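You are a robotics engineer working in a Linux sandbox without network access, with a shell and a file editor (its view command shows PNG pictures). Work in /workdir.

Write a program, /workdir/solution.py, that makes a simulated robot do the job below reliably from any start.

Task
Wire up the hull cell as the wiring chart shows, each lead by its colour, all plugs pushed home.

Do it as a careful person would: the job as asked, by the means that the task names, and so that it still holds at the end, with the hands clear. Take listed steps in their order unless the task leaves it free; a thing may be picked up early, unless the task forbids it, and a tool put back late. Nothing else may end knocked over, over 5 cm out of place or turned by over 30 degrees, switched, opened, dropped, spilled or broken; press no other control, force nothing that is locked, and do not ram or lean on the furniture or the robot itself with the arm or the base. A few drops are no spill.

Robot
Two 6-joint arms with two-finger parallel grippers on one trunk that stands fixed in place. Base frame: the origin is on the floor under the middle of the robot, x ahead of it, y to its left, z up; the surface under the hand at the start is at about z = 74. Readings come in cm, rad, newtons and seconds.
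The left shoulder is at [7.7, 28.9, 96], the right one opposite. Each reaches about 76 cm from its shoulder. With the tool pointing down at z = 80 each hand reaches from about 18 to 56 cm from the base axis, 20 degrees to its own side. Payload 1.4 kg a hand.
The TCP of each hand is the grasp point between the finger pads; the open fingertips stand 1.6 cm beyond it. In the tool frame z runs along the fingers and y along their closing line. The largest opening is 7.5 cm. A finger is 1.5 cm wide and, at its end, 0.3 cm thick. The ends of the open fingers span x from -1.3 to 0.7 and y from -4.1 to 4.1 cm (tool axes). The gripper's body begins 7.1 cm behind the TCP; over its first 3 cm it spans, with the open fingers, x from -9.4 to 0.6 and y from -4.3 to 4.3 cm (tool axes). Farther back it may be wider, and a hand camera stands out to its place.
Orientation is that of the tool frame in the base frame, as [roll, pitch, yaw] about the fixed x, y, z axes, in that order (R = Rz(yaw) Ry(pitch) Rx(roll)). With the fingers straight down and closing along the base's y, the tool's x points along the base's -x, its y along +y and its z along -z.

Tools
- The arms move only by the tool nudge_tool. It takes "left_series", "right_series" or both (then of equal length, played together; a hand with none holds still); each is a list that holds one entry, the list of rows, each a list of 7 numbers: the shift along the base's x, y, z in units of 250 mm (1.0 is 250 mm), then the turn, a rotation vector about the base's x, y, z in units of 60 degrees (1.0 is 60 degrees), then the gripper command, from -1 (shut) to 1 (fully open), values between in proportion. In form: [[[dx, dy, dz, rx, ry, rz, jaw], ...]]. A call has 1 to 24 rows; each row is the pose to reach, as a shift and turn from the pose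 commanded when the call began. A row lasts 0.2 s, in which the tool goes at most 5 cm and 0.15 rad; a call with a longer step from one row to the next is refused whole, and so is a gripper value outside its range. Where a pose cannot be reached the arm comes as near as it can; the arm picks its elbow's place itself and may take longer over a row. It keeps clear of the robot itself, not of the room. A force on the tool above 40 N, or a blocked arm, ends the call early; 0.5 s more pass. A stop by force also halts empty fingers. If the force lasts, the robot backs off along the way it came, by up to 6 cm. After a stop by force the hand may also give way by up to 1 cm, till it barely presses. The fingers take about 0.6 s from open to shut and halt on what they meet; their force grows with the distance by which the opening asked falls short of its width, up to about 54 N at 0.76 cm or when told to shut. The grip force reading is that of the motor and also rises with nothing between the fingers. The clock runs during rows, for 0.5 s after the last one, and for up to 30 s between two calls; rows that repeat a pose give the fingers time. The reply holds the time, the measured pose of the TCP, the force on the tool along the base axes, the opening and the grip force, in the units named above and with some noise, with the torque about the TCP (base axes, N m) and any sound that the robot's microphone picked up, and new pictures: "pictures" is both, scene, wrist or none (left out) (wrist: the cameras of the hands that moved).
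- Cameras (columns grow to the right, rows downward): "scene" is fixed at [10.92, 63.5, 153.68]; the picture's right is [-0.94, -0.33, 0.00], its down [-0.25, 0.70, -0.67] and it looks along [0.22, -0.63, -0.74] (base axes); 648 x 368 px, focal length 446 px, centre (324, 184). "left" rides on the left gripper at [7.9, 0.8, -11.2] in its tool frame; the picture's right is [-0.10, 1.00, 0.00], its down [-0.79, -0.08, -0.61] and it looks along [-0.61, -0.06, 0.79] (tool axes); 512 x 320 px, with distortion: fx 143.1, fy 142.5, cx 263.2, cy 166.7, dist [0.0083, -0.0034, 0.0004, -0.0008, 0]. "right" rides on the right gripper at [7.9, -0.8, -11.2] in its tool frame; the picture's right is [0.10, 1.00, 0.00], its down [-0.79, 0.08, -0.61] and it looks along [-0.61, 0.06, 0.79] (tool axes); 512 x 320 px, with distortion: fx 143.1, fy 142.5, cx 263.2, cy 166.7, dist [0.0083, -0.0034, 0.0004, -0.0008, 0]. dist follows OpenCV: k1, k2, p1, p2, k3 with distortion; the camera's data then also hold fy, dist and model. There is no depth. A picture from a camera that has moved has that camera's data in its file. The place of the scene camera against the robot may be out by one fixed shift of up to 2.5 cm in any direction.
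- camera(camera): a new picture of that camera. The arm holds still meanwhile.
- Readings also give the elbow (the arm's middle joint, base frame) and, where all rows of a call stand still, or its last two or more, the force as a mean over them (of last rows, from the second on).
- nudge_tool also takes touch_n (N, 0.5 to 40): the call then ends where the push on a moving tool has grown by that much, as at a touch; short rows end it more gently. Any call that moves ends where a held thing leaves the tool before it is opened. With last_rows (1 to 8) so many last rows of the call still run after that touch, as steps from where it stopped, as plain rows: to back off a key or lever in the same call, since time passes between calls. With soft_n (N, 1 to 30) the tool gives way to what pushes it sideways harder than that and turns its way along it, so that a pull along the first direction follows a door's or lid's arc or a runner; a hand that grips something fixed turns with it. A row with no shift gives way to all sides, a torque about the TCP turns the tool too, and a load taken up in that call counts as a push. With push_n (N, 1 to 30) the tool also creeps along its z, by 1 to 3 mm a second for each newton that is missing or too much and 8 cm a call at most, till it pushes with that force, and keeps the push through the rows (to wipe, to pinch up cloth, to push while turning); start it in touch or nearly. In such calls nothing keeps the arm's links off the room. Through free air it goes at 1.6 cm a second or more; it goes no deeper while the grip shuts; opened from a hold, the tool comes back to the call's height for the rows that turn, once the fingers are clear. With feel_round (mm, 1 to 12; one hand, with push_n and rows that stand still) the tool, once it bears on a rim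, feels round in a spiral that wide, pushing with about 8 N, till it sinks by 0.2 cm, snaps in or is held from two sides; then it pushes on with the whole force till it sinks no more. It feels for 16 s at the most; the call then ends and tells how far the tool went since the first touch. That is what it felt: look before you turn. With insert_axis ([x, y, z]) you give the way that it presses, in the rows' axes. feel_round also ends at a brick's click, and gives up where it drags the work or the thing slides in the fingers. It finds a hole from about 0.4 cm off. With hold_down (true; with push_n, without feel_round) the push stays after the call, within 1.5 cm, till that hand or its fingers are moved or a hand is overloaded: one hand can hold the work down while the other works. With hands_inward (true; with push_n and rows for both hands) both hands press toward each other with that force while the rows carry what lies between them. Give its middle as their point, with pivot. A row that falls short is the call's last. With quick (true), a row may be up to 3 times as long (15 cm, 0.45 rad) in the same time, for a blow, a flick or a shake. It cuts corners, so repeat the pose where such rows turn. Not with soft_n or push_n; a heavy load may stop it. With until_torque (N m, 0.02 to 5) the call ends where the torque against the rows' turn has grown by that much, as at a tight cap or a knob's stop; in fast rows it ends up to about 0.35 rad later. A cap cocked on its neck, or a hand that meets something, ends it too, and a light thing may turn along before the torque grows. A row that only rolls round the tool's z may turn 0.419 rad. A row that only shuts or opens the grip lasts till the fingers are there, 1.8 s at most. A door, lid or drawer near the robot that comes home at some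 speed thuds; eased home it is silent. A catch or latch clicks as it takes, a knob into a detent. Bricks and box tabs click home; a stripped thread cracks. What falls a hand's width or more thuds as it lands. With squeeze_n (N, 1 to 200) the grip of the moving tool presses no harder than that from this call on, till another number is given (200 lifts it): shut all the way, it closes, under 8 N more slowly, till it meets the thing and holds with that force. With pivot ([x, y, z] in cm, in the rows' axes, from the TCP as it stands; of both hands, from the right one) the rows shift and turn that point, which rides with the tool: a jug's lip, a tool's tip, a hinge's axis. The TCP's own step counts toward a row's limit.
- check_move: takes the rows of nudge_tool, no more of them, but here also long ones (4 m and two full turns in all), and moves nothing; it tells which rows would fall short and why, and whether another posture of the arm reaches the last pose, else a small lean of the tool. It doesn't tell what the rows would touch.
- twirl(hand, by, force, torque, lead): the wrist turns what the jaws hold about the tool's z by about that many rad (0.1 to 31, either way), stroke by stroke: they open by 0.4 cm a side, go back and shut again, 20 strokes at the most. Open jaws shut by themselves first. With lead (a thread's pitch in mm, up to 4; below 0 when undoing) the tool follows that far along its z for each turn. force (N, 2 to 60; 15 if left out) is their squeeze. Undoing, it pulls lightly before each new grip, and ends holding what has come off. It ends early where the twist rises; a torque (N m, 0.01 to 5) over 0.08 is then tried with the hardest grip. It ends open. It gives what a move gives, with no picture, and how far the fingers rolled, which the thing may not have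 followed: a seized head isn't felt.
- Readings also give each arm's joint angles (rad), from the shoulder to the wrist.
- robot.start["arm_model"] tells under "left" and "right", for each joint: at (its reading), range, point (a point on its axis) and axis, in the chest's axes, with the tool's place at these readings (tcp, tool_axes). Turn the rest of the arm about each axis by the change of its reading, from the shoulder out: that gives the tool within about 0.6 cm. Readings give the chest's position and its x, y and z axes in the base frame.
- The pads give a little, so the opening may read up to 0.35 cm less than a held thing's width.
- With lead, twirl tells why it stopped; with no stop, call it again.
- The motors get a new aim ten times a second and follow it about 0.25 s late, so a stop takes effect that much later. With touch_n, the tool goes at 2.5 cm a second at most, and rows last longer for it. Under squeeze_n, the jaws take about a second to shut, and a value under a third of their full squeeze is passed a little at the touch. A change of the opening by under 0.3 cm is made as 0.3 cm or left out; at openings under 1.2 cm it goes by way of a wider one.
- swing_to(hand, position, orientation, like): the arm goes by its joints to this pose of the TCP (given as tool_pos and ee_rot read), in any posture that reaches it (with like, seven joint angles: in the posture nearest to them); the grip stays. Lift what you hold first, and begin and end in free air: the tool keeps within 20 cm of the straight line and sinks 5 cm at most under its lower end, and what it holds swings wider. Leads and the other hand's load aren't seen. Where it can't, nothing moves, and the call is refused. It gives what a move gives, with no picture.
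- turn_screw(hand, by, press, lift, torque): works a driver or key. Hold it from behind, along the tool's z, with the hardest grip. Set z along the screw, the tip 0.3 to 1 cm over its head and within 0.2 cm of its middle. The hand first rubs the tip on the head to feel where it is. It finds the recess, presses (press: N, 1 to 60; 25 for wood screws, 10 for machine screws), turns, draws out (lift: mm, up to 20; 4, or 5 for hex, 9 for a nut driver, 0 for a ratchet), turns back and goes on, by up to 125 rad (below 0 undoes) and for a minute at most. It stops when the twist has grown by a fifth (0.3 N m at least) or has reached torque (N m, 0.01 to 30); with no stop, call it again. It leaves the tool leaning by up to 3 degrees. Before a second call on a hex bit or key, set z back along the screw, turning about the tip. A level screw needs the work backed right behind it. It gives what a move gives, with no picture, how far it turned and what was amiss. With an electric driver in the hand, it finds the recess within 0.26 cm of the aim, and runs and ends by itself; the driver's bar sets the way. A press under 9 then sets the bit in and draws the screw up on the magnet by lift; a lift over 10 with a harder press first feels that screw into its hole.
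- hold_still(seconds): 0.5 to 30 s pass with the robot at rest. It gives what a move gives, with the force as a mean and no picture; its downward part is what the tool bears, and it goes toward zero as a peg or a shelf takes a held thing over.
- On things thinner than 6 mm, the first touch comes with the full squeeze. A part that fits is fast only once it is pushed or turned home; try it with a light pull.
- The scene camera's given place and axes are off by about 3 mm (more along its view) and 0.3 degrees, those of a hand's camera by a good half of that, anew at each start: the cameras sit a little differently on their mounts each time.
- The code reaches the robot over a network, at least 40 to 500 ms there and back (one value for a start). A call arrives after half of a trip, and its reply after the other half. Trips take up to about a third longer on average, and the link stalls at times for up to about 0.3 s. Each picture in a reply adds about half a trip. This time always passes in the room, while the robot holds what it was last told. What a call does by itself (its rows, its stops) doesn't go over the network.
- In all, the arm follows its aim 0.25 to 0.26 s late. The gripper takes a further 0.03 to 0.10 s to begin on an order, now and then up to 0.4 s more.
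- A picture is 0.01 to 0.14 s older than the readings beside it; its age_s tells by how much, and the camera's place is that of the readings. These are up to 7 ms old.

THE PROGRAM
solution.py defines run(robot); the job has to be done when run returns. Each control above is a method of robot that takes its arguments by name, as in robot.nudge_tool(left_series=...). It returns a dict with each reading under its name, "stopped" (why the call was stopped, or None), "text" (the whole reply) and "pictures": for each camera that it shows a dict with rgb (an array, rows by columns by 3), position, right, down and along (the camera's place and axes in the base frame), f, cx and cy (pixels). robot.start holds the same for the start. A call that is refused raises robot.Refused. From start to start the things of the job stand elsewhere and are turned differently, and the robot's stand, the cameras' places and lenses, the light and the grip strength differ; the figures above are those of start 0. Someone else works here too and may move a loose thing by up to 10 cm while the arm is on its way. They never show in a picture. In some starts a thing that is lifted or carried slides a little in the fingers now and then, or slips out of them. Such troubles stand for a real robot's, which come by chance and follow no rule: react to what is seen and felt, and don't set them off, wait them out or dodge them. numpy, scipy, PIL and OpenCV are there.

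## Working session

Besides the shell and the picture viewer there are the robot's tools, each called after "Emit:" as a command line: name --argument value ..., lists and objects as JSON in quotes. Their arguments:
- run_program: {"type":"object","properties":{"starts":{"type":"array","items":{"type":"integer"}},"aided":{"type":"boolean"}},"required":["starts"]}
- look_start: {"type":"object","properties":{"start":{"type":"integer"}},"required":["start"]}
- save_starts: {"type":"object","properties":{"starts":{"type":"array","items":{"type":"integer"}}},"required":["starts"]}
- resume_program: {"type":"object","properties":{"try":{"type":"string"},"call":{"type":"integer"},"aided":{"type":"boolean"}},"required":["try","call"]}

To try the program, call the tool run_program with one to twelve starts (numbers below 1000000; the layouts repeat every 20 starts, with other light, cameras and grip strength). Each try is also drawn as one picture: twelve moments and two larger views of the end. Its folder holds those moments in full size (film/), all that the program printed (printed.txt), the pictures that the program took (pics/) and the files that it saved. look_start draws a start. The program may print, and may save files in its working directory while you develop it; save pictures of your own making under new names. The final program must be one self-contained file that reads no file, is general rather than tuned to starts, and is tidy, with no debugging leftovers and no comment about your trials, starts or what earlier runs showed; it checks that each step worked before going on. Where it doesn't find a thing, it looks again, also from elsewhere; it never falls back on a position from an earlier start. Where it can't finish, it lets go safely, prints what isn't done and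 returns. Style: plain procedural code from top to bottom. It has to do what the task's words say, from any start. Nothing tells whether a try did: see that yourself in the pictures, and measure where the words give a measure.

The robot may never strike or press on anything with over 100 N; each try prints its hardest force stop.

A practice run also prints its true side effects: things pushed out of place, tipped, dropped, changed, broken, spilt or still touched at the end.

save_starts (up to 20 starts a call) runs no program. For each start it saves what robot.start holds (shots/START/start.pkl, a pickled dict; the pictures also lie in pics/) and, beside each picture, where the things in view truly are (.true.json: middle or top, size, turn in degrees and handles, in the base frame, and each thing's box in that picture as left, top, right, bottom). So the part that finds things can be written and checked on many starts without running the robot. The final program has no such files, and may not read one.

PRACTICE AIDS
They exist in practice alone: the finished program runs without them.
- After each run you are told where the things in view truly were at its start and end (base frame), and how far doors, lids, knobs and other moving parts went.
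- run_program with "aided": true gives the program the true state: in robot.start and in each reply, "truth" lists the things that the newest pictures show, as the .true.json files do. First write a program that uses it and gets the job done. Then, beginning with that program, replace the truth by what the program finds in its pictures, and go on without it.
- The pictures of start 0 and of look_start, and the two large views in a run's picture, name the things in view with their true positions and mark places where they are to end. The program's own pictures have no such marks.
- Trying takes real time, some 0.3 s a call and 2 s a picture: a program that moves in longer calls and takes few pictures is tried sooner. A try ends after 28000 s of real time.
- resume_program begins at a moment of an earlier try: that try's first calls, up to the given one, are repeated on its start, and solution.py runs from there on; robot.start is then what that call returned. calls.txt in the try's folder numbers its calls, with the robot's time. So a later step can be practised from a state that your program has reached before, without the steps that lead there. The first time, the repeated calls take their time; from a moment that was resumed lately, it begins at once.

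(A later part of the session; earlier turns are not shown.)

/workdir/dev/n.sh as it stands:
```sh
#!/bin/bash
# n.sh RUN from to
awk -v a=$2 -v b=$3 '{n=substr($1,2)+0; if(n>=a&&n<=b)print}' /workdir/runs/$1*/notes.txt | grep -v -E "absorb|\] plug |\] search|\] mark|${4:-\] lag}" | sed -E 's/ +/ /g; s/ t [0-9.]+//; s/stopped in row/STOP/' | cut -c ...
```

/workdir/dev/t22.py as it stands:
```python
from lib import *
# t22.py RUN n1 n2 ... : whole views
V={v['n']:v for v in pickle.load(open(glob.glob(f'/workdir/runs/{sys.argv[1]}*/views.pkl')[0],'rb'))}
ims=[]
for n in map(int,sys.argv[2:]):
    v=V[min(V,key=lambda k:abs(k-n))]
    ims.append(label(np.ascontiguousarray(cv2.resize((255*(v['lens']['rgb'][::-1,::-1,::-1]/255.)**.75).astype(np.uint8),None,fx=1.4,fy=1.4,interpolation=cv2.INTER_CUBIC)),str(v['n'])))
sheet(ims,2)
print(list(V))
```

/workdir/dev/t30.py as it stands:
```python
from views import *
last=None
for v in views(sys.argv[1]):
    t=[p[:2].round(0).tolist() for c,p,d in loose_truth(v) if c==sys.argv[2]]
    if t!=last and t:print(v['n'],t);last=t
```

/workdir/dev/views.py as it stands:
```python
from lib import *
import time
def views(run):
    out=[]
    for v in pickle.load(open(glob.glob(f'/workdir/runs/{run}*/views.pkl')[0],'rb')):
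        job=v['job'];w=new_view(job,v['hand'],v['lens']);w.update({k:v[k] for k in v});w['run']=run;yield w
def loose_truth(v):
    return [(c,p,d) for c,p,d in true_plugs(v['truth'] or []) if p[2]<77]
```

View /workdir/tmp/a.png

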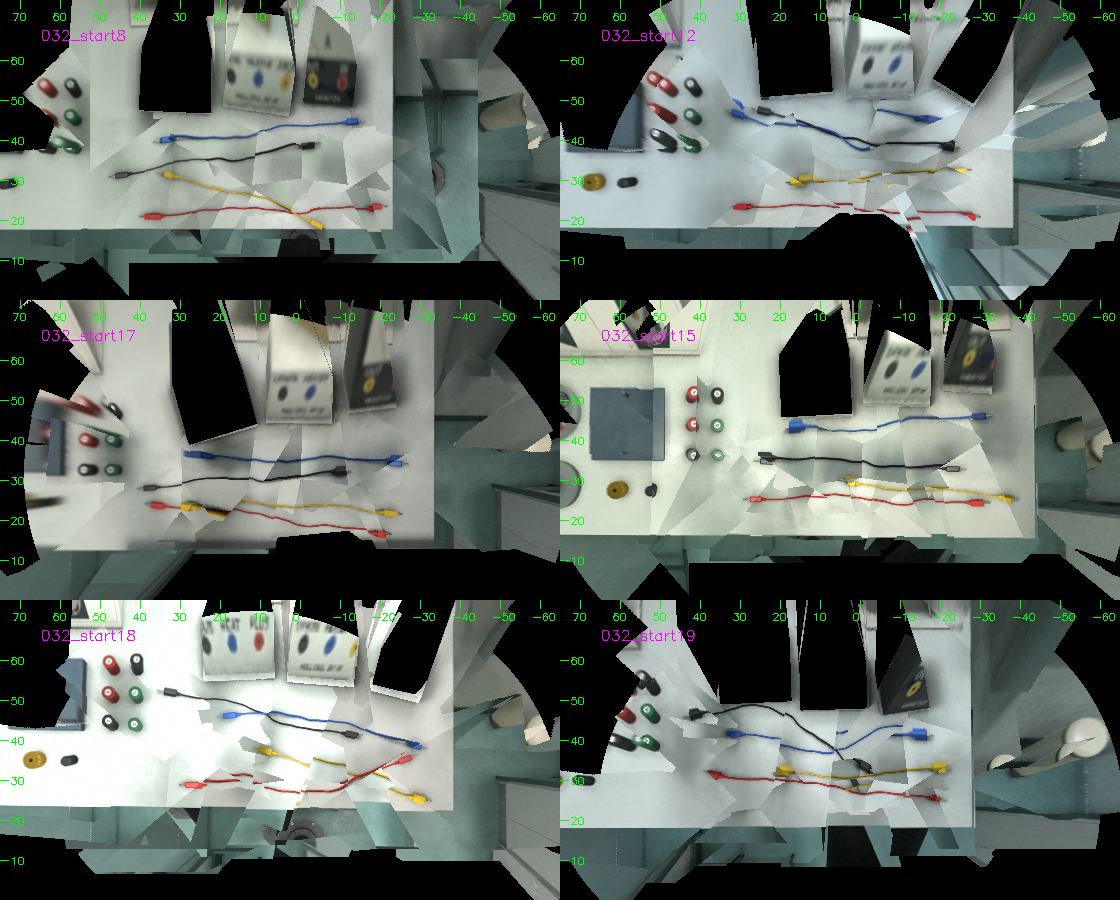

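```bash
cd /workdir && cat > dev/k.sh <<'E'
#!/bin/bash
# k.sh RUN [from to] : key events
awk -v a=${2:-0} -v b=${3:-9999} '{n=substr($1,2)+0; if(n>=a&&n<=b)print}' /workdir/runs/$1/notes.txt | grep -E '\] \* (STEP|TROUBLE|search|snap|NO snap|checked|stock)|thud|pop|look_from' | sed -E 's/ +/ /g; s/skew.tilt.lean //; s/ clutter 0.00//; s/\* //; s/ t [0-9.]+//' | cut -c1-120
E
chmod +x dev/k.sh; dev/k.sh 032_start12
```

```text
[39] stock ['blue', 'black', 'yellow', 'red'] 3 [('black', [47.0, 24.0]), ('blue', [46.0, 31.0]), ('black', [38.0, -22.0
[39] STEP blue [ 45.42 -14.6 ] -101 left HEATER [12, 46, 15] clutter 0.02 cost 1.81 share 0.91 r 24
[43] STEP blue [ 45.2 -14.63] -103 left HEATER [12, 46, 15] clutter 0.01 cost 1.77 share 0.92 r 19
[84] NO snap False
[108] snap True
[111] search ['blue'] True
[113] STEP blue [46.72 33.28] 85 left HEAT [-12, 46, 0] clutter 0.01 cost 0.26 share 0.96 r 25
[115] STEP blue [46.56 33.8 ] 87 left HEAT [-12, 46, 0] cost 0.23 share 0.95 r 20
[134] snap True
[137] STEP yellow [29.04 14.49] 94 left shift [0, 0, 0] back cost 2.50 share 0.78 r 27
[139] STEP yellow [29.03 14.28] 93 left shift [0, 0, 0] back cost 2.50 share 0.89 r 21
[152] STEP black [46.34 23.47] 61 left MINUS [0, 46, -15] cost 1.50 share 0.98 r 29
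[155] STEP black [46.37 23.63] 62 left MINUS [0, 46, -15] cost 1.50 share 0.98 r 21
[175] snap True
[178] search ['black'] True
[181] STEP black [ 37.35 -17.96] -80 left CATHODE [0, 46, 0] cost 0.00 share 0.96 r 25
[186] STEP black [ 37.2 -18.32] -79 left CATHODE [0, 46, 0] cost 0.00 share 0.97 r 19
[206] snap True
[209] STEP yellow [26.98 21.9 ] 93 right ANODE [0, 46, 0] cost 0.00 share 0.93 r 23
[215] STEP yellow [27.04 22.96] 93 right ANODE [-12, 46, 0] clutter 0.55 cost 2.97 share 0.95 r 20
[238] snap True
[241] search ['yellow'] True
[243] search ['yellow'] True
[245] STEP yellow [ 29.88 -30.93] -62 right OUT [0, 46, 0] clutter 0.01 cost 0.06 share 0.89 r 26
[247] STEP yellow [ 30. -30.89] -62 right OUT [0, 46, 0] cost 0.00 share 0.96 r 20
[268] snap True
[271] STEP red [23.37 29.68] 89 right PLUS [0, 46, 0] cost 0.45 share 0.91 r 25
[275] STEP red [23.49 29.47] 87 right PLUS [0, 46, 0] clutter 1 cost 5.31 share 0.95 r 17
[294] TROUBLE the hand didn't get there
[303] STEP red [24.26 29.4 ] 85 left PLUS [-12, 46, 15] clutter 0.05 cost 2.10 share 0.90 r 20
[307] STEP red [23.66 29.42] 84 left PLUS [-12, 46, 15] cost 1.73 share 0.94 r 21
[370] NO snap True
[416] NO snap False
[418] TROUBLE the plug won't go in
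[427] STEP red [24.21 30.28] 71 right PLUS [12, 46, 0] cost 1.87 share 0.86 r 21
[432] STEP red [24.38 29.34] 72 right PLUS [12, 46, 0] clutter 1 cost 6.73 share 0.91 r 17
[494] NO snap True
[530] NO snap False
[532] TROUBLE the plug won't go in
```

View /workdir/runs/032_start12/film.png

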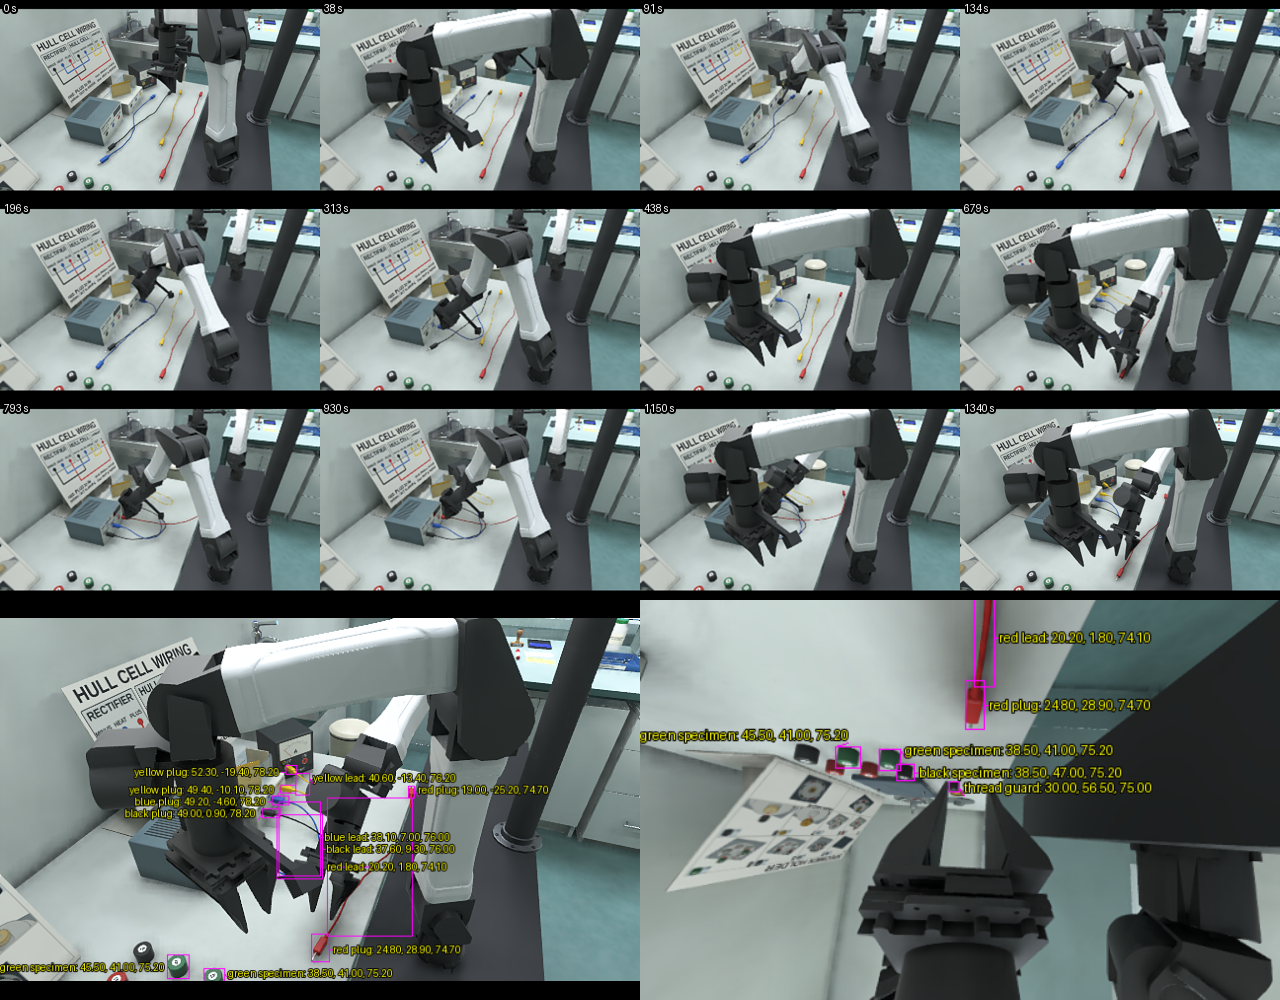

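```bash
cd /workdir && dev/n.sh 032_start12 275 420 '\] (lag|mount)' 150 | grep -vE '^\[[0-9]+\] [lr] [0-9]+ ' | head -120
```

```text
[275] * STEP red [23.49 29.47] 87 right PLUS skew/tilt/lean [0, 46, 0] clutter 1 cost 5.31 share 0.95 r 17
[279] close (np.float64(0.8028169014084507), array([0.01, 0.03, 0.11]), array([23.45, 29.48, 74.95]))
[280] settle right [-0.04 0.06 0.08] [ 0.38 -1.23 0.76 -3.39 -1.19 0.74]
[282] * gripped [-0.09 -0.24 -0.42] 1.30 59.90
[286] * held [0.75 0.77 0.43 0.39 0.21] [-0.05 -0.02 0.08] [-0.27 7.01 0.04]
[288] * held [0.9 0.49 0.5 0.5 0.21] [-0.05 -0. 0.05] [-0.6 -0.7 0.08]
[290] settle right [0.1 0.23 0.25] [ 0.01 -1.01 -3.19 -2.34 -0.51 0.39]
[291] * held [0.88 0.51 0.58 0.43 0.3 ] [-0.05 0.01 -0. ] [-0.16 -0.69 0.09]
[291] * lined up True True 1
[292] settle right [1. 0.27 1.16] [ -2.22 -7.65 -6.04 -18. 8.17 1.15]
[293] settle right [0.94 0.18 1. ] [ -5.26 -12.76 -8.8 -18. 17.58 2.14]
[294] settle right [0.92 0.24 0.71] [ -8.85 -12.5 -12. -18. 23.25 0.98]
[294] * TROUBLE the hand didn't get there
[303] * STEP red [24.26 29.4 ] 85 left PLUS skew/tilt/lean [-12, 46, 15] clutter 0.05 cost 2.10 share 0.90 r 20
[307] * STEP red [23.66 29.42] 84 left PLUS skew/tilt/lean [-12, 46, 15] clutter 0.00 cost 1.73 share 0.94 r 21
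[310] close (np.float64(0.8805970149253731), array([ 0.03, -0.2 , 0.64]), array([23.86, 29.43, 75.35]))
[311] settle left [0.11 0.03 0.06] [-2.89 -1.17 -1.4 0.44 2.11 -1.87]
[313] * gripped [-0.14 0.02 -0.09] 1.30 60.10
[317] * held [0.72 0.56 0.53 0.32 0.27] [0. 0.04 0.23] [0.61 0.39 0.14]
[319] settle left [ 0.07 0.06 -0. ] [-1.68 -0.23 0.15 -3.1 2.49 -0.17]
[320] * held [0.91 0.62 0.56 0.37 0.2 ] [ 0. -0.01 -0.02] [0.27 0.93 0.2 ]
[320] * lined up True True 1
[321] settle left [ 0.18 -0.26 0.31] [-1.78 -2.02 -3.98 -2.32 3.14 -0.73]
[322] settle left [ 0.16 -0.13 0.08] [-3.12 -0.89 -6.67 -4.43 3.58 -0.93]
[325] rub [0. 0.] [-0.01 0.6 ] [-2.46 0.37 0.28] [-2. 0.42 0.17]
[327] rub [0. 0.] [-0.23 0.43] [-2.18 0.35 0.13] [-1.91 0.43 0.13]
[329] rub [0. 0.] [-0.44 0.36] [-2.03 0.44 0.09] [-1.91 0.42 0.12]
[331] rub [-0.05 0. ] [-0.6 0.3] [-2.02 0.39 0.1 ] [-1.95 0.43 0.11]
[333] rub [-0.05 0. ] [-0.6 0.24] [-2.02 0.42 0.07] [-1.9 0.43 0.11]
[333] * entered 4 [-2.02 0.42 0.07] [-1.9 0.43 0.11]
[334] * push (0, 0) 17 0.62 
[335] * push (0, 0) 21 0.77 
[336] * push (0, 0) 24 0.86 
[338] * push (2.5, 0) 24 0.87 
[340] * push (-2.5, 0) 24 0.87 
[342] * push (0, 2.2) 24 0.85 
[344] * push (0, -2.2) 24 0.93 
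[346] * push (5, 0) 24 1.02 
[348] * push (-5, 0) 24 0.96 
[350] * push (2.5, 2.2) 24 1.01 
[352] * push (2.5, -2.2) 24 1.08 
[354] * push (-2.5, -2.2) 24 1.10 
[356] * push (-2.5, 2.2) 24 1.07 
[358] * push (0, 4.4) 24 1.06 
[360] * push (0, -4.4) 24 1.20 
[362] * push (0, 0) 28 1.33 
[364] * push (2.5, 0) 28 1.33 
[366] * push (-2.5, 0) 28 1.33 
[368] * push (0, 2.2) 28 1.31 
[370] * push (0, -2.2) 28 1.31 
[370] * NO snap True
[372] * pull (0, 0) (-6, 0, 1.5) 0.72
[373] * pull (2.5, 0) (-6, 0, 1.5) 0.54
[374] * pull (-2.5, 0) (-6, 0, 1.5) 0.63
[375] * pull (0, 2.2) (-6, 0, 1.5) 0.55
[376] * pull (0, -2.2) (-6, 0, 1.5) 0.43
[377] * pull (5, 0) (-6, 0, 1.5) 0.36
[378] * pull (-5, 0) (-6, 0, 1.5) 0.52
[379] * pull (2.5, 2.2) (-6, 0, 1.5) 0.33
[380] * pull (2.5, -2.2) (-6, 0, 1.5) 0.28
[381] * pull (-2.5, -2.2) (-6, 0, 1.5) 0.44
[382] * pull (-2.5, 2.2) (-6, 0, 1.5) 0.43
[383] * pull (0, 4.4) (-6, 0, 1.5) 0.32
[384] * pull (0, -4.4) (-6, 0, 1.5) -1.58
[387] * held [0.79 0.48 0.53 0.29 0.27] [ 0.01 0. -0.04] [-0.11 0.79 0.09]
[389] settle left [-0.09 -0.01 0.09] [-2.21 -2.7 -2.18 -0.33 2.96 -0.36]
[390] * held [0.89 0.46 0.5 0.47 0.19] [0.01 0. 0.02] [ 0.31 0.5 -0.26]
[390] * lined up True True 1
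[391] settle left [-0.03 -0.2 0.1 ] [-1.39 -3.64 -2.44 -1.19 3.62 0.93]
[394] rub [0. 0.] [-0.13 0.33] [-1.66 0.21 0.12] [-1.43 0.21 0.09]
[396] rub [-0.05 -0.05] [-0.28 0.22] [-1.5 0.21 0.05] [-1.42 0.22 0.09]
[398] rub [-0.1 -0.05] [-0.47 0.17] [-1.49 0.2 0.06] [-1.45 0.21 0.07]
[400] rub [-0.1 -0.05] [-0.6 0.1] [-1.48 0.21 0.04] [-1.42 0.18 0.1 ]
[402] rub [-0.15 -0.05] [-0.6 0.05] [-1.49 0.19 0.03] [-1.42 0.21 0.07]
[404] rub [-0.15 -0.05] [-0.6 -0. ] [-1.48 0.19 0.04] [-1.42 0.19 0.05]
[406] rub [-0.15 -0.05] [-0.6 -0.06] [-1.46 0.18 0.02] [-1.41 0.19 0.08]
[408] rub [-0.15 -0.05] [-0.6 -0.1] [-1.46 0.19 0.02] [-1.41 0.22 0.07]
[410] rub [-0.2 0. ] [-0.6 -0.11] [-1.45 0.2 0.03] [-1.41 0.21 0.05]
[412] rub [-0.2 -0.05] [-0.6 -0.16] [-1.46 0.18 -0.01] [-1.42 0.21 0.05]
[414] rub [-0.2 -0.05] [-0.6 -0.19] [-1.46 0.19 -0.01] [-1.39 0.18 0.04]
[416] rub [-0.2 -0.05] [-0.6 -0.21] [-1.45 0.19 0. ] [-1.42 0.2 0.03]
[416] * NO snap False
[418] * pull (0, 0) (-6, 0, 1.5) -1.90
[418] * TROUBLE the plug won't go in
```

```bash
cd /workdir && ls runs/032_start12/film; cd dev; python t22.py 032_start12 288 291 320 390 >/dev/null; dev=1; sed -n '1,200p' ../runs/032_start12/notes.txt >/dev/null; ./n.sh 032_start12 283 296 | grep -E '^\[[0-9]+\] [lr] '
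```

```text
00_0s.png
01_38s.png
02_91s.png
03_134s.png
04_196s.png
05_313s.png
06_438s.png
07_679s.png
08_793s.png
09_930s.png
10_1150s.png
11_1340s.png
[283] r 5 [23.09, 28.21, 82.96] F [-0.2, 0.5, -3.2] gap 1.30 59.50 
[284] r 16 [41.84, 10.12, 82.84] F [-2.4, -4.1, -0.1] gap 1.30 60.00 
[285] r 3 [41.59, 10.61, 79.36] F [0.9, 0.9, 2.1] gap 1.30 60.20 
[287] r 3 [41.38, 10.68, 78.06] F [-0.8, 0.6, 2.4] gap 1.30 59.60 
[289] r 4 [46.65, 10.37, 77.81] F [-2.9, -4.3, 2.0] gap 1.30 59.60 
[290] r 15 [46.5, 10.58, 77.6] F [-1.2, -1.0, -0.7] gap 1.30 60.00 
[292] r 15 [47.18, 10.34, 78.74] F [-1.9, -1.1, 0.6] gap 1.30 60.10 
[293] r 15 [47.19, 10.5, 78.92] F [-5.6, -4.0, 0.0] gap 1.30 60.30 
[294] r 15 [47.19, 10.45, 79.22] F [-5.0, -3.7, -1.5] gap 1.30 60.20 
[295] r 4 [41.92, 10.61, 79.9] F [3.4, 5.1, -2.1] gap 1.30 60.50 
[296] r 3 [41.67, 10.2, 82.0] F [0.3, -0.8, -3.3] gap 1.30 60.70 
```

View /workdir/tmp/a.png

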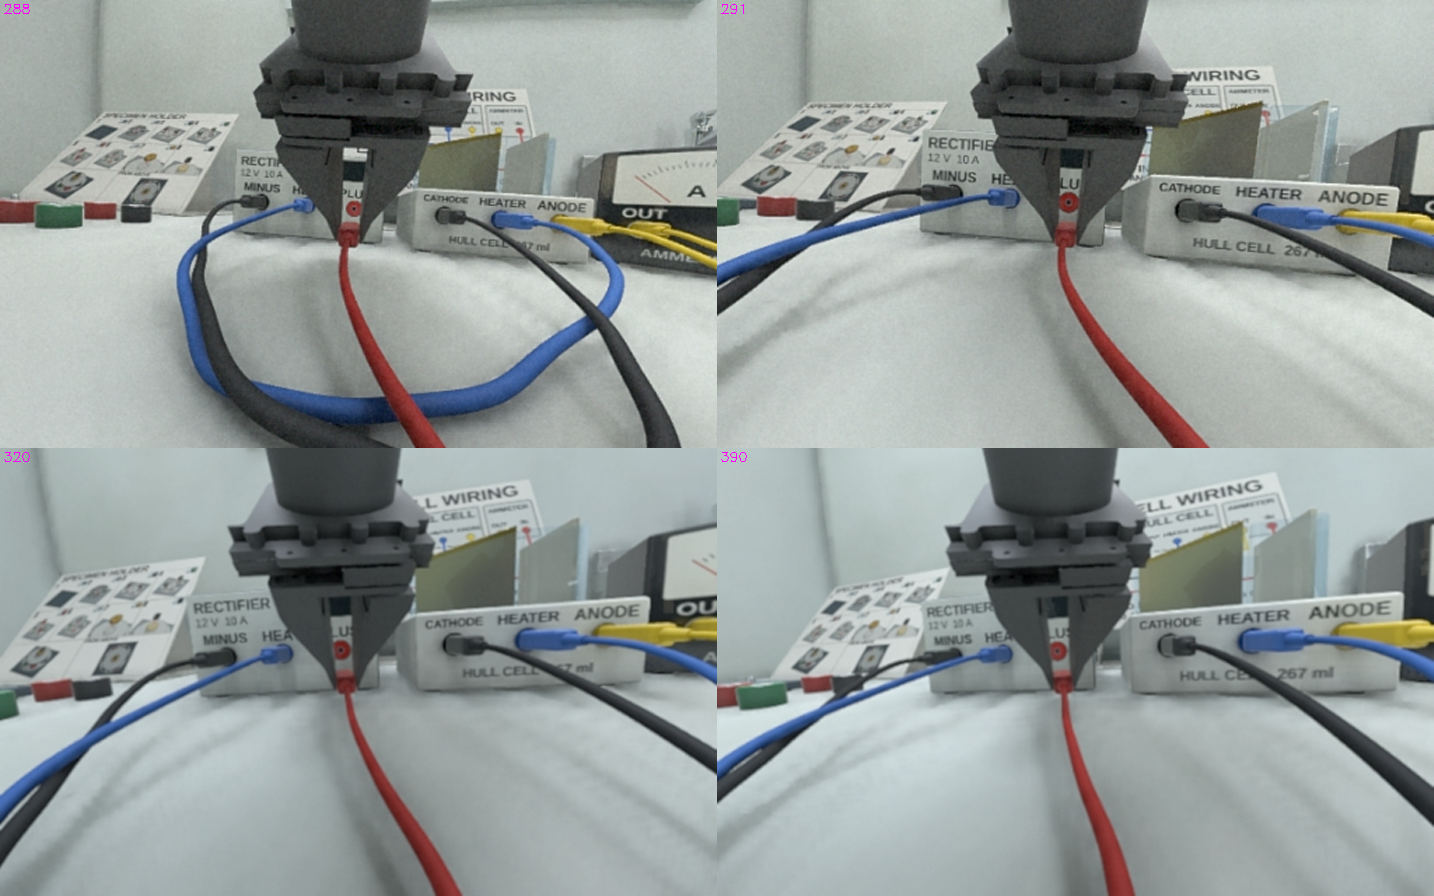

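```bash
cd /workdir && python -c "
import cv2,numpy as np
ims=[cv2.resize(cv2.imread(f'runs/032_start12/film/{f}.png')[90:330,120:480],None,fx=2,fy=2,interpolation=cv2.INTER_CUBIC) for f in ('08_793s','09_930s','10_1150s','07_679s')]
print(cv2.imread('runs/032_start12/film/08_793s.png').shape)
cv2.imwrite('tmp/a.png',np.vstack([np.hstack(ims[:2]),np.hstack(ims[2:])]))"; cd dev; ./n.sh 032_start12 314 336 | grep -E '^\[[0-9]+\] [lr] '; python t30.py 032_start12 red
```

```text
(400, 640, 3)
[314] l 6 [29.32, 27.39, 82.47] F [-1.3, -1.6, -3.1] gap 1.27 59.70 
[315] l 13 [43.99, 9.52, 81.95] F [-3.8, 1.1, 2.1] gap 1.27 60.60 
[316] l 3 [44.17, 9.27, 78.7] F [1.9, 0.3, 2.5] gap 1.27 59.80 
[318] l 3 [46.56, 9.58, 76.67] F [-3.7, 2.5, 1.4] gap 1.27 60.00 
[319] l 15 [46.71, 9.24, 76.93] F [-1.8, 2.3, 0.3] gap 1.27 60.30 
[321] l 15 [46.83, 9.12, 78.7] F [-1.9, 1.7, -1.0] gap 1.27 60.00 
[322] l 15 [46.85, 9.0, 78.93] F [-0.8, 0.9, -0.5] gap 1.27 59.70 
[323] l 14 [47.01, 9.19, 78.12] F [-4.1, -1.9, 0.8] gap 1.27 59.30 
[324] l 14 [46.89, 9.18, 79.38] F [-2.0, 1.0, -0.4] gap 1.27 60.50 
[325] l 10 [47.44, 9.59, 79.25] F [-8.5, -3.4, 1.2] gap 1.27 60.00 
[326] l 14 [47.15, 9.21, 79.17] F [0.9, -0.2, -0.5] gap 1.27 59.50 
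[327] l 10 [47.52, 9.63, 79.23] F [-8.5, -2.6, 2.0] gap 1.27 60.00 
[328] l 14 [47.28, 9.32, 79.16] F [-3.4, 2.2, 0.1] gap 1.27 60.10 
[329] l 10 [47.52, 9.62, 79.22] F [-5.4, -5.6, 2.5] gap 1.27 59.90 
[330] l 14 [47.3, 9.26, 79.16] F [-3.2, 2.1, 0.6] gap 1.27 59.60 
[331] l 10 [47.49, 9.62, 79.22] F [-8.8, -3.0, 1.7] gap 1.27 59.60 
[332] l 14 [47.3, 9.28, 79.13] F [-5.6, 4.4, 1.4] gap 1.27 60.10 
[333] l 10 [47.53, 9.65, 79.24] F [-7.3, -5.1, 3.2] gap 1.27 59.90 
[334] l 8 [47.59, 9.73, 79.1] F [-12.8, -4.0, 8.3] gap 1.27 59.70 
[335] l 8 [47.69, 9.83, 79.14] F [-17.3, -4.0, 9.1] gap 1.27 59.40 
[336] l 8 [47.77, 9.88, 79.18] F [-18.2, -6.1, 7.2] gap 1.27 59.50 
3 [[24.0, 29.0], [22.0, -26.0]]
286 [[22.0, -30.0]]
288 [[43.0, 10.0], [22.0, -30.0]]
291 [[48.0, 10.0], [22.0, -30.0]]
303 [[25.0, 29.0], [22.0, -26.0]]
317 [[22.0, -27.0]]
320 [[49.0, 10.0], [22.0, -27.0]]
387 [[22.0, -27.0]]
390 [[48.0, 9.0], [22.0, -27.0]]
427 [[25.0, 29.0], [21.0, -26.0]]
442 [[21.0, -28.0]]
444 [[44.0, 8.0], [21.0, -28.0]]
447 [[48.0, 9.0], [21.0, -28.0]]
499 [[21.0, -28.0]]
502 [[48.0, 9.0], [21.0, -28.0]]
541 [[25.0, 29.0], [19.0, -25.0]]
```

View /workdir/tmp/a.png

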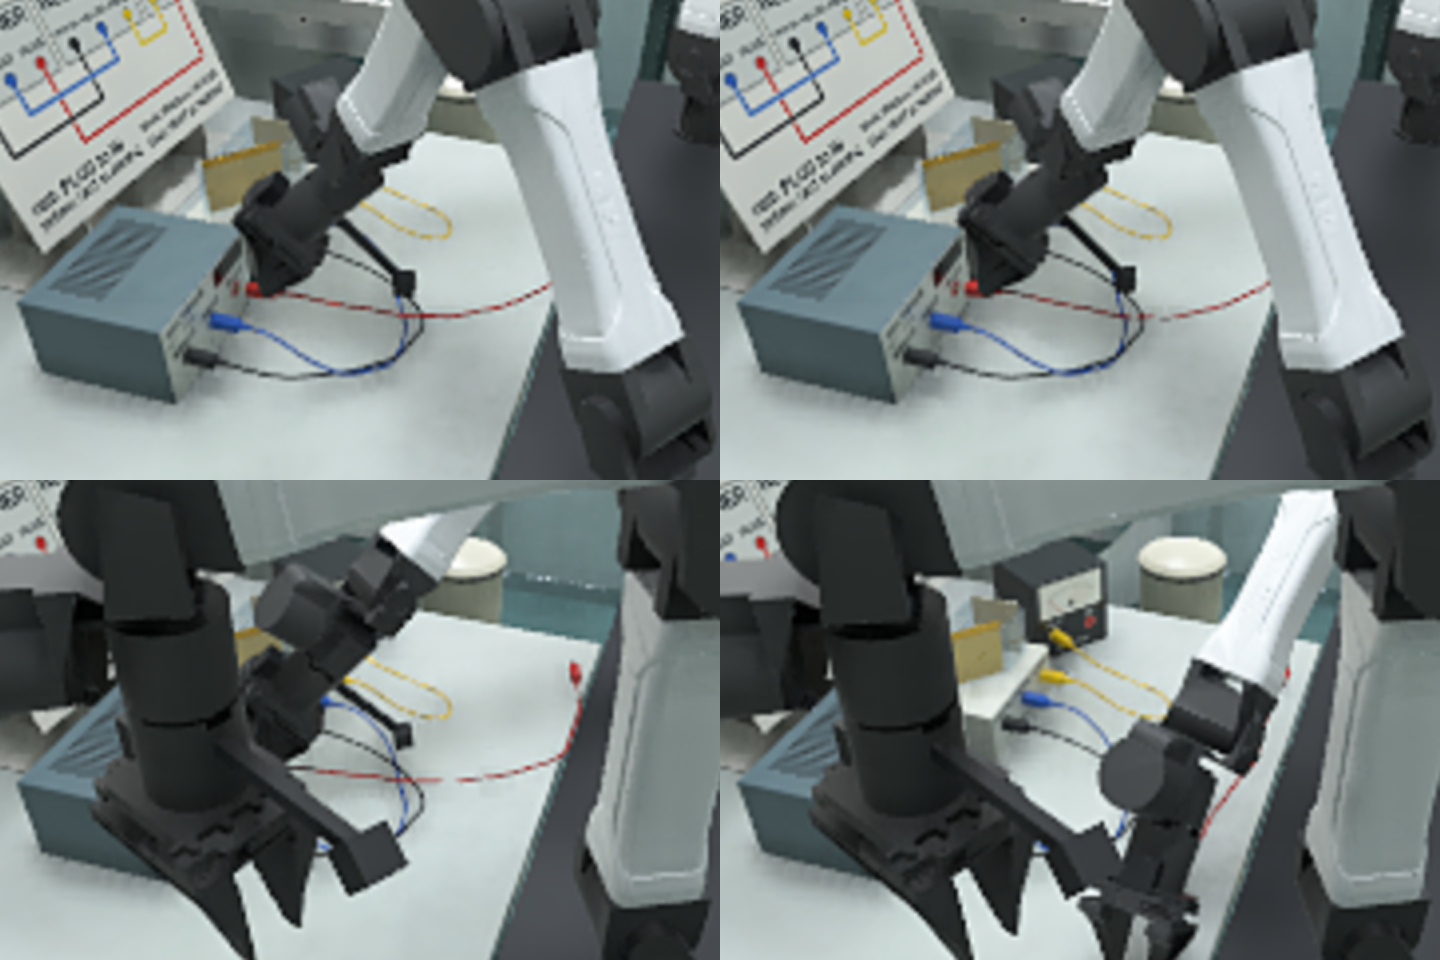

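```bash
cd /workdir/dev && cat t25.py; cat ../parts/d_devices.py
```

```text
from views import *
for v in views(sys.argv[1]):
    if int(sys.argv[2])<=v['n']<=int(sys.argv[3]):
        job=v['job'];T=v['truth'] or []
        print(v['n'],v['hand'][0],v['tool'][:3,3].round(0),'st',(job['state'][arm_part(v['hand'])][:6]/DEG).round(1),[ (t['name'][:3],(job['state'][device_part(t['name'])]-true_device(t))[:2].round(1).tolist()) for t in T if t['name'] in DEVICES],[(c,p[:2].round(1).tolist()) for c,p,d in loose_truth(v) if c==sys.argv[4]])
# ---------------------------------------------------------------- finding the sockets

def hand_covers(view):
    """The parts of a picture that the camera's own gripper hides."""
    rail = np.array(list(itertools.product((-9.4, 1.5), (-4.6, 4.6), (-7.0, -10.0))))
    return outlines(view, view["tool"], finger_shape(view["gap"]) + [rail])


def finger_offset(view):
    """How far the fingertips show to one side of where they are expected; None if they don't stand out."""
    parts = finger_shape(view["gap"])
    fit = fit_outline(view, "black", lambda shift: outlines(view, view["tool"] @ pose((*shift, 0)), parts[:2]),
                      np.zeros(2), doubt(0.3, 0.3), outlines(view, view["tool"], parts[2:]), (4, 2.5, 1.5))
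    return fit[0][1] if fit and fit[2] > 40 else None


def plug_covers(view, frames):
    return [polygon for frame in frames if carry(inverse(view["camera"]), frame[:3, 3])[2] > 3.5
            for polygon in outlines(view, frame, plug_shape())]


def ring_match(view, colour, inner, outer):
    """How much more of the colour there is at the inner pixels than at the outer ones."""
    return sample(view["tone"][colour], inner).mean(-1) - sample(view["tone"][colour], outer).mean(-1)


def search_device(view, device):
    """The pose in which the device's panel best matches the picture, or None."""
    rings = [SOCKETS[socket][1:] for socket in sockets_of(device)]
    seeds = []
    for colour, offset in rings:
        if colour != "black":
            smooth = cv2.GaussianBlur(view["tone"][colour], (0, 0), 3)
            rows, columns = np.nonzero((smooth > 0.3) & (smooth >= ndimage.maximum_filter(smooth, 5)))
            if len(rows):
                rays = rays_of(view, np.c_[columns, rows])
                spots = (view["camera"][:3, 3] + rays[:, None] * np.geomspace(8, 55, 50)[:, None]).reshape(-1, 3)
                spots = spots[(np.abs(spots[:, 2] - TABLE - SOCKET_HEIGHT) < 4) & (np.abs(spots[:, 0] - 50) < 20)]
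                for yaw in np.arange(-48, 49, 8) * DEG:
                    middle = spots - offset * np.array([-np.sin(yaw), np.cos(yaw), 0])
                    seeds.append(np.c_[middle, np.full(len(spots), yaw)])
    if not sum(map(len, seeds)):
        return None

    def score(guesses):
        left = np.c_[-np.sin(guesses[:, 3]), np.cos(guesses[:, 3]), np.zeros(len(guesses))]

        def pixels(spots):
            return pixels_of(view, guesses[:, None, :3] + left[:, None] * spots[:, 1:2] + spots * (0, 0, 1))

        matches = [ring_match(view, colour, pixels(circle(0, 0.65, 8) + (0, offset, 0)),
                              pixels(circle(0, 1.5, 8) + (0, offset, 0))) for colour, offset in rings]
        panel = np.array([(0, offset + side, -1.5) for _, offset in rings for side in (-2.2, 2.2)])
        dark = sample(view["tone"]["black"], pixels(panel), 0.5).mean(-1)
        return (np.min(matches, axis=0) + np.mean(matches, axis=0)) / 2 - (1 - dark if device == "ammeter" else dark) / 2

    guesses = np.vstack(seeds)
    scatter = np.random.default_rng(0).normal(size=(1, 100, 4)) * (0.25, 0.25, 0.15, 3 * DEG)
    for keep in (20, 5, 2):
        best = guesses[np.argsort(-score(guesses))[:keep]]
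        guesses = np.vstack([best, (best[:, None] + scatter).reshape(-1, 4)])
    scores = score(guesses)
    note("search", device, scores.max())
    x, y, z, yaw = guesses[scores.argmax()]
    return flat_pose(x, y, z - SOCKET_HEIGHT, yaw) if scores.max() > 0.55 else None


def measure_ring(view, socket, frame, covers, reach):
    """The pixel of a socket's middle, expected at frame, with its covariance; or None."""
    colour, eye = SOCKETS[socket][1], carry(inverse(frame), view["camera"][:3, 3])
    if -eye[0] < 0.45 * np.linalg.norm(eye) or (frame[:3, 3] - view["camera"][:3, 3]) @ view["camera"][:3, 2] < 4:
        return None
    middle = pixels_of(view, frame[:3, 3])
    edge, inner, outer = (pixels_of(view, carry(frame, circle(0, radius, 24))) for radius in (RING_RADIUS, 0.65, 1.45))
    size = np.array(view["bright"].shape[::-1])
    if (outer < 0).any() or (outer >= size).any():
        return None
    inner, outer = (points[outside(covers, points) > 1.5] for points in (inner, outer))
    if min(len(inner), len(outer)) < 6:
        return None
    shifts = np.array(list(itertools.product(range(-reach, reach + 1), repeat=2)), float)
    match = ring_match(view, colour, inner + shifts[:, None], outer + shifts[:, None])
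    if match.max() < 0.5:
        return None
    shift = shifts[match > match.max() - 0.05].mean(0)
    fit = fit_outline(view, colour, lambda n: [outline(middle + n[:2] + n[2] * (edge - middle))],
                      np.r_[shift, 1], doubt(2, 2, 0.03), covers)
    if fit is None or abs(fit[0][2] - 1) > 0.2 or fit[2] < max(8, 0.2 * sides(outline(edge))[0].sum()):
        return None
    return middle + fit[0][:2], fit[1][:2, :2] + 0.2 ** 2 * np.eye(2)


def absorb(job, sightings, prior, covariance):
    """Correct the joint offsets and the devices' poses by the ring pixels measured in some pictures.

    Each picture has its own play in the joints. Rings that don't agree with the rest are struck out.
    """
    prior = np.r_[prior, np.zeros(6 * len(sightings))]
    covariance = block_diag(covariance, np.diag(np.tile(SLACK, len(sightings)) ** 2))
    state = np.r_[job["state"], prior[27:]]

    def predict(state):
        pixels = []
        for (hand, joints, lens, rings), slack in zip(sightings, state[27:].reshape(-1, 6)):
            camera = true_pose(job, hand, joints + slack, state) @ job["arms"][hand]["mount"]
            pixels += [project(lens, camera, socket_pose(state, socket)[:3, 3]) for socket in rings]
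        return np.concatenate(pixels)

    while entries := [(rings, socket) for *_, rings in sightings for socket in rings]:
        seen = np.concatenate([rings[socket][0] for rings, socket in entries])
        noise = block_diag(*[rings[socket][1] for rings, socket in entries])
        for _ in range(3):
            expected = predict(state)
            slope = np.array([predict(state + 1e-4 * row) - expected for row in np.eye(len(state))]).T / 1e-4
            surprise = seen - expected + slope @ (state - prior)
            weight = np.linalg.inv(slope @ covariance @ slope.T + noise)
            state = prior + covariance @ slope.T @ weight @ surprise
        misfit = (np.abs(weight @ surprise) / np.sqrt(np.diag(weight))).reshape(-1, 2).max(1)
        note("absorb", [e[1] for e in entries], misfit.round(1))
        if misfit.max() < 4.5:
            job["state"], job["arms"][sightings[-1][0]]["slack"] = state[:27], state[-6:]
            job["covariance"] = (covariance - covariance @ slope.T @ weight @ slope @ covariance)[:27, :27]
            return
        rings, socket = entries[misfit.argmax()]
        del rings[socket]


def place_device(job, device, frame):
    """Take frame as the device's rough pose and forget what was known of it."""
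    part = device_part(device)
    job["state"][part] = frame[0, 3], frame[1, 3], heading(frame)
    job["covariance"][part, :] = job["covariance"][:, part] = 0
    job["covariance"][part, part] = np.diag([10.0, 10.0, 0.5]) ** 2
    job["found"].add(device)


def sight_sockets(job, view, search=()):
    """Measure the free sockets in view and learn from them; the devices named in search may be anywhere."""
    held = job["arms"][view["hand"]]["held"]
    plugs = [seated_pose(job, socket) for socket in job["plugged"]] + ([view["tool"] @ held["grip"]] if held else [])
    covers = hand_covers(view) + plug_covers(view, plugs)
    rings = {}
    for device in DEVICES:
        frame = search_device(view, device) if device in search else None
        if frame is not None and device not in job["found"]:
            place_device(job, device, frame)
        if device in job["found"]:
            frame = device_pose(job["state"], device) if frame is None else frame
            for socket in sockets_of(device):
                spot = frame @ pose((0, SOCKETS[socket][2], SOCKET_HEIGHT))
                ring = None if socket in job["plugged"] else measure_ring(view, socket, spot, covers, 6)
                if ring is not None:
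                    rings[socket] = ring
    arm = job["arms"][view["hand"]]
    sighting = (view["hand"], arm["joints"] + arm["lash"], view["lens"], rings)
    absorb(job, [sighting], job["state"], job["covariance"])
    view["tool"] = tool_pose(job, view["hand"])
    view["camera"] = view["tool"] @ arm["mount"]
    view["covers"] = hand_covers(view) + plug_covers(view, [seated_pose(job, socket) for socket in job["plugged"]])
    return sighting


def seated_pose(job, socket):
    return socket_pose(job["state"], socket) @ pose((-BODY, 0, 0))
```

```bash
cd /workdir/dev && cat ../parts/a_head.py
```

```text
"""Wire up the Hull cell: put both plugs of each lead into the sockets that the chart names.

Lengths are in cm, angles in rad, poses are 4 x 4 matrices in the base frame. A plug's frame has its
origin in the middle of the body and x along the pin. A device's frame has its origin on the table
under the middle of the front panel and x pointing into the device.
"""
import contextlib
import functools
import itertools

import cv2
import numpy as np
from scipy import ndimage
from scipy.linalg import block_diag
from scipy.optimize import least_squares
from scipy.spatial.transform import Rotation

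DEG = np.pi / 180
HANDS = ("left", "right")
SIDE = {"left": 1, "right": -1}
OTHER = {"left": "right", "right": "left"}
TABLE = 74.0

# The wiring chart, left socket first. Each socket is ringed in the colour of its lead.
CHART = {"black": ("MINUS", "CATHODE"), "blue": ("HEAT", "HEATER"),
         "yellow": ("ANODE", "OUT"), "red": ("PLUS", "IN")}
LEAD_LENGTH = {"black": 42.0, "blue": 42.0, "yellow": 34.0, "red": 50.0}
# Depth, width and height of each device.
DEVICES = {"rectifier": (16.0, 18.0, 10.3), "hull cell": (12.0, 17.0, 14.2), "ammeter": (11.0, 12.5, 12.8)}
# Device, ring colour and distance to the left of the panel's middle.
SOCKETS = {"MINUS": ("rectifier", "black", 5.5), "HEAT": ("rectifier", "blue", 0.0),
           "PLUS": ("rectifier", "red", -5.5), "CATHODE": ("hull cell", "black", 5.5),
           "HEATER": ("hull cell", "blue", 0.0), "ANODE": ("hull cell", "yellow", -5.5),
           "OUT": ("ammeter", "yellow", 3.0), "IN": ("ammeter", "red", -3.0)}
SOCKET_HEIGHT = 4.2
RING_RADIUS = 1.0
BODY = 1.6      # half the length of a plug's body
HALF = 0.7      # half its width
PIN = 1.4       # length of the pin
SLEEVE = 1.2    # length of the sleeve round the cord
CLOSE = 24.0    # from nearer than this a plug is seen well
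SLAB = (np.eye(4), (-20, -44, 79), (16.3, 44, 86))    # the robot's own deck, which overhangs the table

GROUND = np.stack(np.meshgrid(np.arange(18, 60, 2), np.arange(-44, 56, 2), TABLE + HALF), -1).reshape(-1, 3)

JOINTS = [0, 1, 3, 4, 5, 6]
FRICTION = np.array([0.006, 0.014, 0.006, 0.009, 0.012, 0.006])    # how far each joint trails its aim
STIFFNESS = np.array([80.0, 80.0, 80.0, 20.0, 15.0, 15.0])         # N m per rad
BACKLASH = np.array([0.18, 0.0, 0.0, 0.03, 0.06, 0.08]) * DEG      # how far each joint trails its reading
SLACK = np.array([0.1, 0.12, 0.15, 0.25, 0.3, 0.3]) * DEG          # what is left unexplained in a posture


# ---------------------------------------------------------------- geometry

def turn(vector):
    return cv2.Rodrigues(np.asarray(vector, float))[0]


def turn_vector(rotation):
    return cv2.Rodrigues(np.ascontiguousarray(rotation))[0].ravel()


def pose(position=(0, 0, 0), rotation=np.eye(3)):
    matrix = np.eye(4)
    matrix[:3, :3], matrix[:3, 3] = rotation, position
    return matrix


def flat_pose(x, y, z, yaw):
    return pose((x, y, z), turn((0, 0, yaw)))


def inverse(frame):
    return pose(-frame[:3, 3] @ frame[:3, :3], frame[:3, :3].T)


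def carry(frame, points):
    return np.asarray(points, float) @ frame[:3, :3].T + frame[:3, 3]


def shifted(frame, shift):
    return pose(frame[:3, 3] + shift, frame[:3, :3])


def difference(goal, frame):
    """Shift and rotation vector that take frame to goal."""
    return np.r_[goal[:3, 3] - frame[:3, 3], turn_vector(goal[:3, :3] @ frame[:3, :3].T)]


def distance_between(frame, other):
    return np.linalg.norm(frame[:3, 3] - other[:3, 3])


def between(frame, goal, share):
    step = difference(goal, frame) * share
    return pose(frame[:3, 3] + step[:3], turn(step[3:]) @ frame[:3, :3])


def heading(frame):
    return np.arctan2(frame[1, 0], frame[0, 0])


def wrapped(angle):
    return (angle + np.pi) % (2 * np.pi) - np.pi


def hand_pose(position, yaw=0.0, tilt=0.0, lean=0.0):
    """Fingers down, tilted forward, leant about the forward line, then turned by yaw."""
    return pose(position, turn((0, 0, yaw)) @ turn((lean, 0, 0)) @ turn((0, -tilt, 0)) @ np.diag([-1.0, 1, -1]))


def doubt(*spreads):
    return np.diag(np.square(spreads))


def box_distance(points, box):
    """Signed distance of points from a box given as (frame, low corner, high corner)."""
    frame, low, high = box
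    local = carry(inverse(frame), points)
    out = np.maximum(np.subtract(low, local), np.subtract(local, high))
    return np.linalg.norm(np.maximum(out, 0), axis=-1) + np.minimum(out.max(-1), 0)


def box_hides(eye, points, box):
    """Which points lie behind the box when seen from eye."""
    frame, low, high = box
    start = carry(inverse(frame), eye)
    ray = carry(inverse(frame), points) - start + 1e-9
    a, b = (low - start) / ray, (high - start) / ray
    enter, leave = np.minimum(a, b).max(-1), np.maximum(a, b).min(-1)
    return (enter < leave) & (enter < 1) & (leave > 0)


# ---------------------------------------------------------------- arm model

def forward(arm, joints):
    """Tool pose, and a point on and the direction of each joint's axis."""
    rotation, shift = np.eye(3), np.zeros(3)
    points, axes = np.empty((6, 3)), np.empty((6, 3))
    for j in range(6):
        points[j], axes[j] = rotation @ arm["points"][j] + shift, rotation @ arm["axes"][j]
        step = turn(axes[j] * (joints[j] - arm["at"][j]))
        rotation, shift = step @ rotation, step @ (shift - points[j]) + points[j]
    return pose(shift, rotation) @ arm["tool"], points, axes


def jacobian(arm, joints):
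    tool, points, axes = forward(arm, joints)
    return tool, np.vstack([np.cross(axes, tool[:3, 3] - points).T, axes.T])


def solve(arm, goal, joints):
    """Joint angles that put the tool at goal, starting the search from joints; or None."""
    weight = np.array([0.05, 0.05, 0.05, 1, 1, 1])
    for _ in range(25):
        tool, slope = jacobian(arm, joints)
        error, slope = difference(goal, tool) * weight, slope * weight[:, None]
        if np.abs(error).max() < 1e-4:
            return joints
        step = np.linalg.solve(slope.T @ slope + 3e-4 * np.eye(6), slope.T @ error)
        new = np.clip(joints + step * min(1, 0.7 / np.abs(step).max()), arm["low"] - 0.1, arm["high"] + 0.1)
        if np.abs(new - joints).max() < 0.05 * min(np.abs(error).max(), 0.1):
            return None
        joints = new
    return None


def read_pose(reply, hand):
    return pose(reply[hand + "_tool_pos"], Rotation.from_euler("xyz", reply[hand + "_ee_rot"]).as_matrix())


def new_arm(start, hand):
    model = start["arm_model"][hand]
    chest = pose(start["chest position"], np.array(start["chest axes"]).T)
    axes = np.array(model["axis"])[JOINTS] @ chest[:3, :3].T
    low, high = np.array(model["range"])[JOINTS].T
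    tool_axes = Rotation.from_matrix(np.array(model["tool_axes"]).T).as_matrix()
    picture = start["pictures"][hand]
    camera_axes = np.array([picture["right"], picture["down"], picture["along"]]).T
    camera = pose(picture["position"], Rotation.from_matrix(camera_axes).as_matrix())
    return {"at": np.array(model["at"])[JOINTS], "low": low, "high": high,
            "points": carry(chest, np.array(model["point"])[JOINTS]),
            "axes": axes / np.linalg.norm(axes, axis=1, keepdims=True),
            "tool": chest @ pose(model["tcp"], tool_axes),
            "mount": inverse(read_pose(start, hand)) @ camera,
            "joints": np.array(start[hand + "_joint angles"])[JOINTS],
            "aim": np.array(start[hand + "_joint angles"])[JOINTS], "lash": np.zeros(6), "slack": np.zeros(6),
            "droop": np.zeros(6), "opening": start[hand + "_finger_gap"], "held": None}


def new_job(robot):
    """All that is known. The state holds each arm's joint offsets and shift, and each device's x, y and yaw."""
    spread = np.tile(np.r_[np.array([0.7, 1, 1, 3, 2, 4]) * DEG, 0.7, 0.7, 0.6], 2)
    job = {"robot": robot, "arms": {hand: new_arm(robot.start, hand) for hand in HANDS},
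           "state": np.zeros(27), "covariance": np.diag(np.r_[spread, np.tile([30, 30, 1], 3)] ** 2),
           "found": set(), "plugged": set(), "wedged": set(), "loose": [], "decoys": [], "misses": [], "sounds": [],
           "stations": [], "order": list(CHART),
           "leads": {colour: {"chance": np.exp(-(((GROUND[:, :2] - (38, 5)) / (18, 42)) ** 4).sum(1)),
                              "lost at": None, "looks": 0, "shifts": 0} for colour in CHART}}
    take_in(job, robot.start)
    return job


def take_in(job, reply):
    """Store a reply; the joint angles are refined by the tool's pose, which is read more finely."""
    job["reply"] = reply
    job["sounds"] += [str(reply["heard"])] if reply.get("heard") else []
    for hand, arm in job["arms"].items():
        joints = np.array(reply[hand + "_joint angles"])[JOINTS]
        tool, slope = jacobian(arm, joints)
        weight = np.array([0.3, 0.3, 0.3, 1, 1, 1])
        slope, error = slope * weight[:, None], difference(read_pose(reply, hand), tool) * weight
        joints = joints + np.linalg.solve(slope.T @ slope + 0.1 * np.eye(6), slope.T @ error)
        arm["lash"] = np.clip(arm["lash"] - (joints - arm["joints"]), -BACKLASH, BACKLASH)
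        arm["joints"], arm["gap"] = joints, reply[hand + "_finger_gap"]


def arm_part(hand):
    return slice(9 * HANDS.index(hand), 9 * HANDS.index(hand) + 9)


def device_part(device):
    return slice(18 + 3 * list(DEVICES).index(device), 21 + 3 * list(DEVICES).index(device))


def true_pose(job, hand, joints, state):
    errors = state[arm_part(hand)]
    return shifted(forward(job["arms"][hand], joints + errors[:6])[0], errors[6:])


def tool_pose(job, hand):
    """Where the tool truly is."""
    arm = job["arms"][hand]
    return true_pose(job, hand, arm["joints"] + arm["lash"] + arm["slack"], job["state"])


def device_pose(state, device):
    x, y, yaw = state[device_part(device)]
    return flat_pose(x, y, TABLE, yaw)


def socket_pose(state, socket):
    device, _, offset = SOCKETS[socket]
    return device_pose(state, device) @ pose((0, offset, SOCKET_HEIGHT))


def sockets_of(device):
    return [socket for socket in SOCKETS if SOCKETS[socket][0] == device]
```

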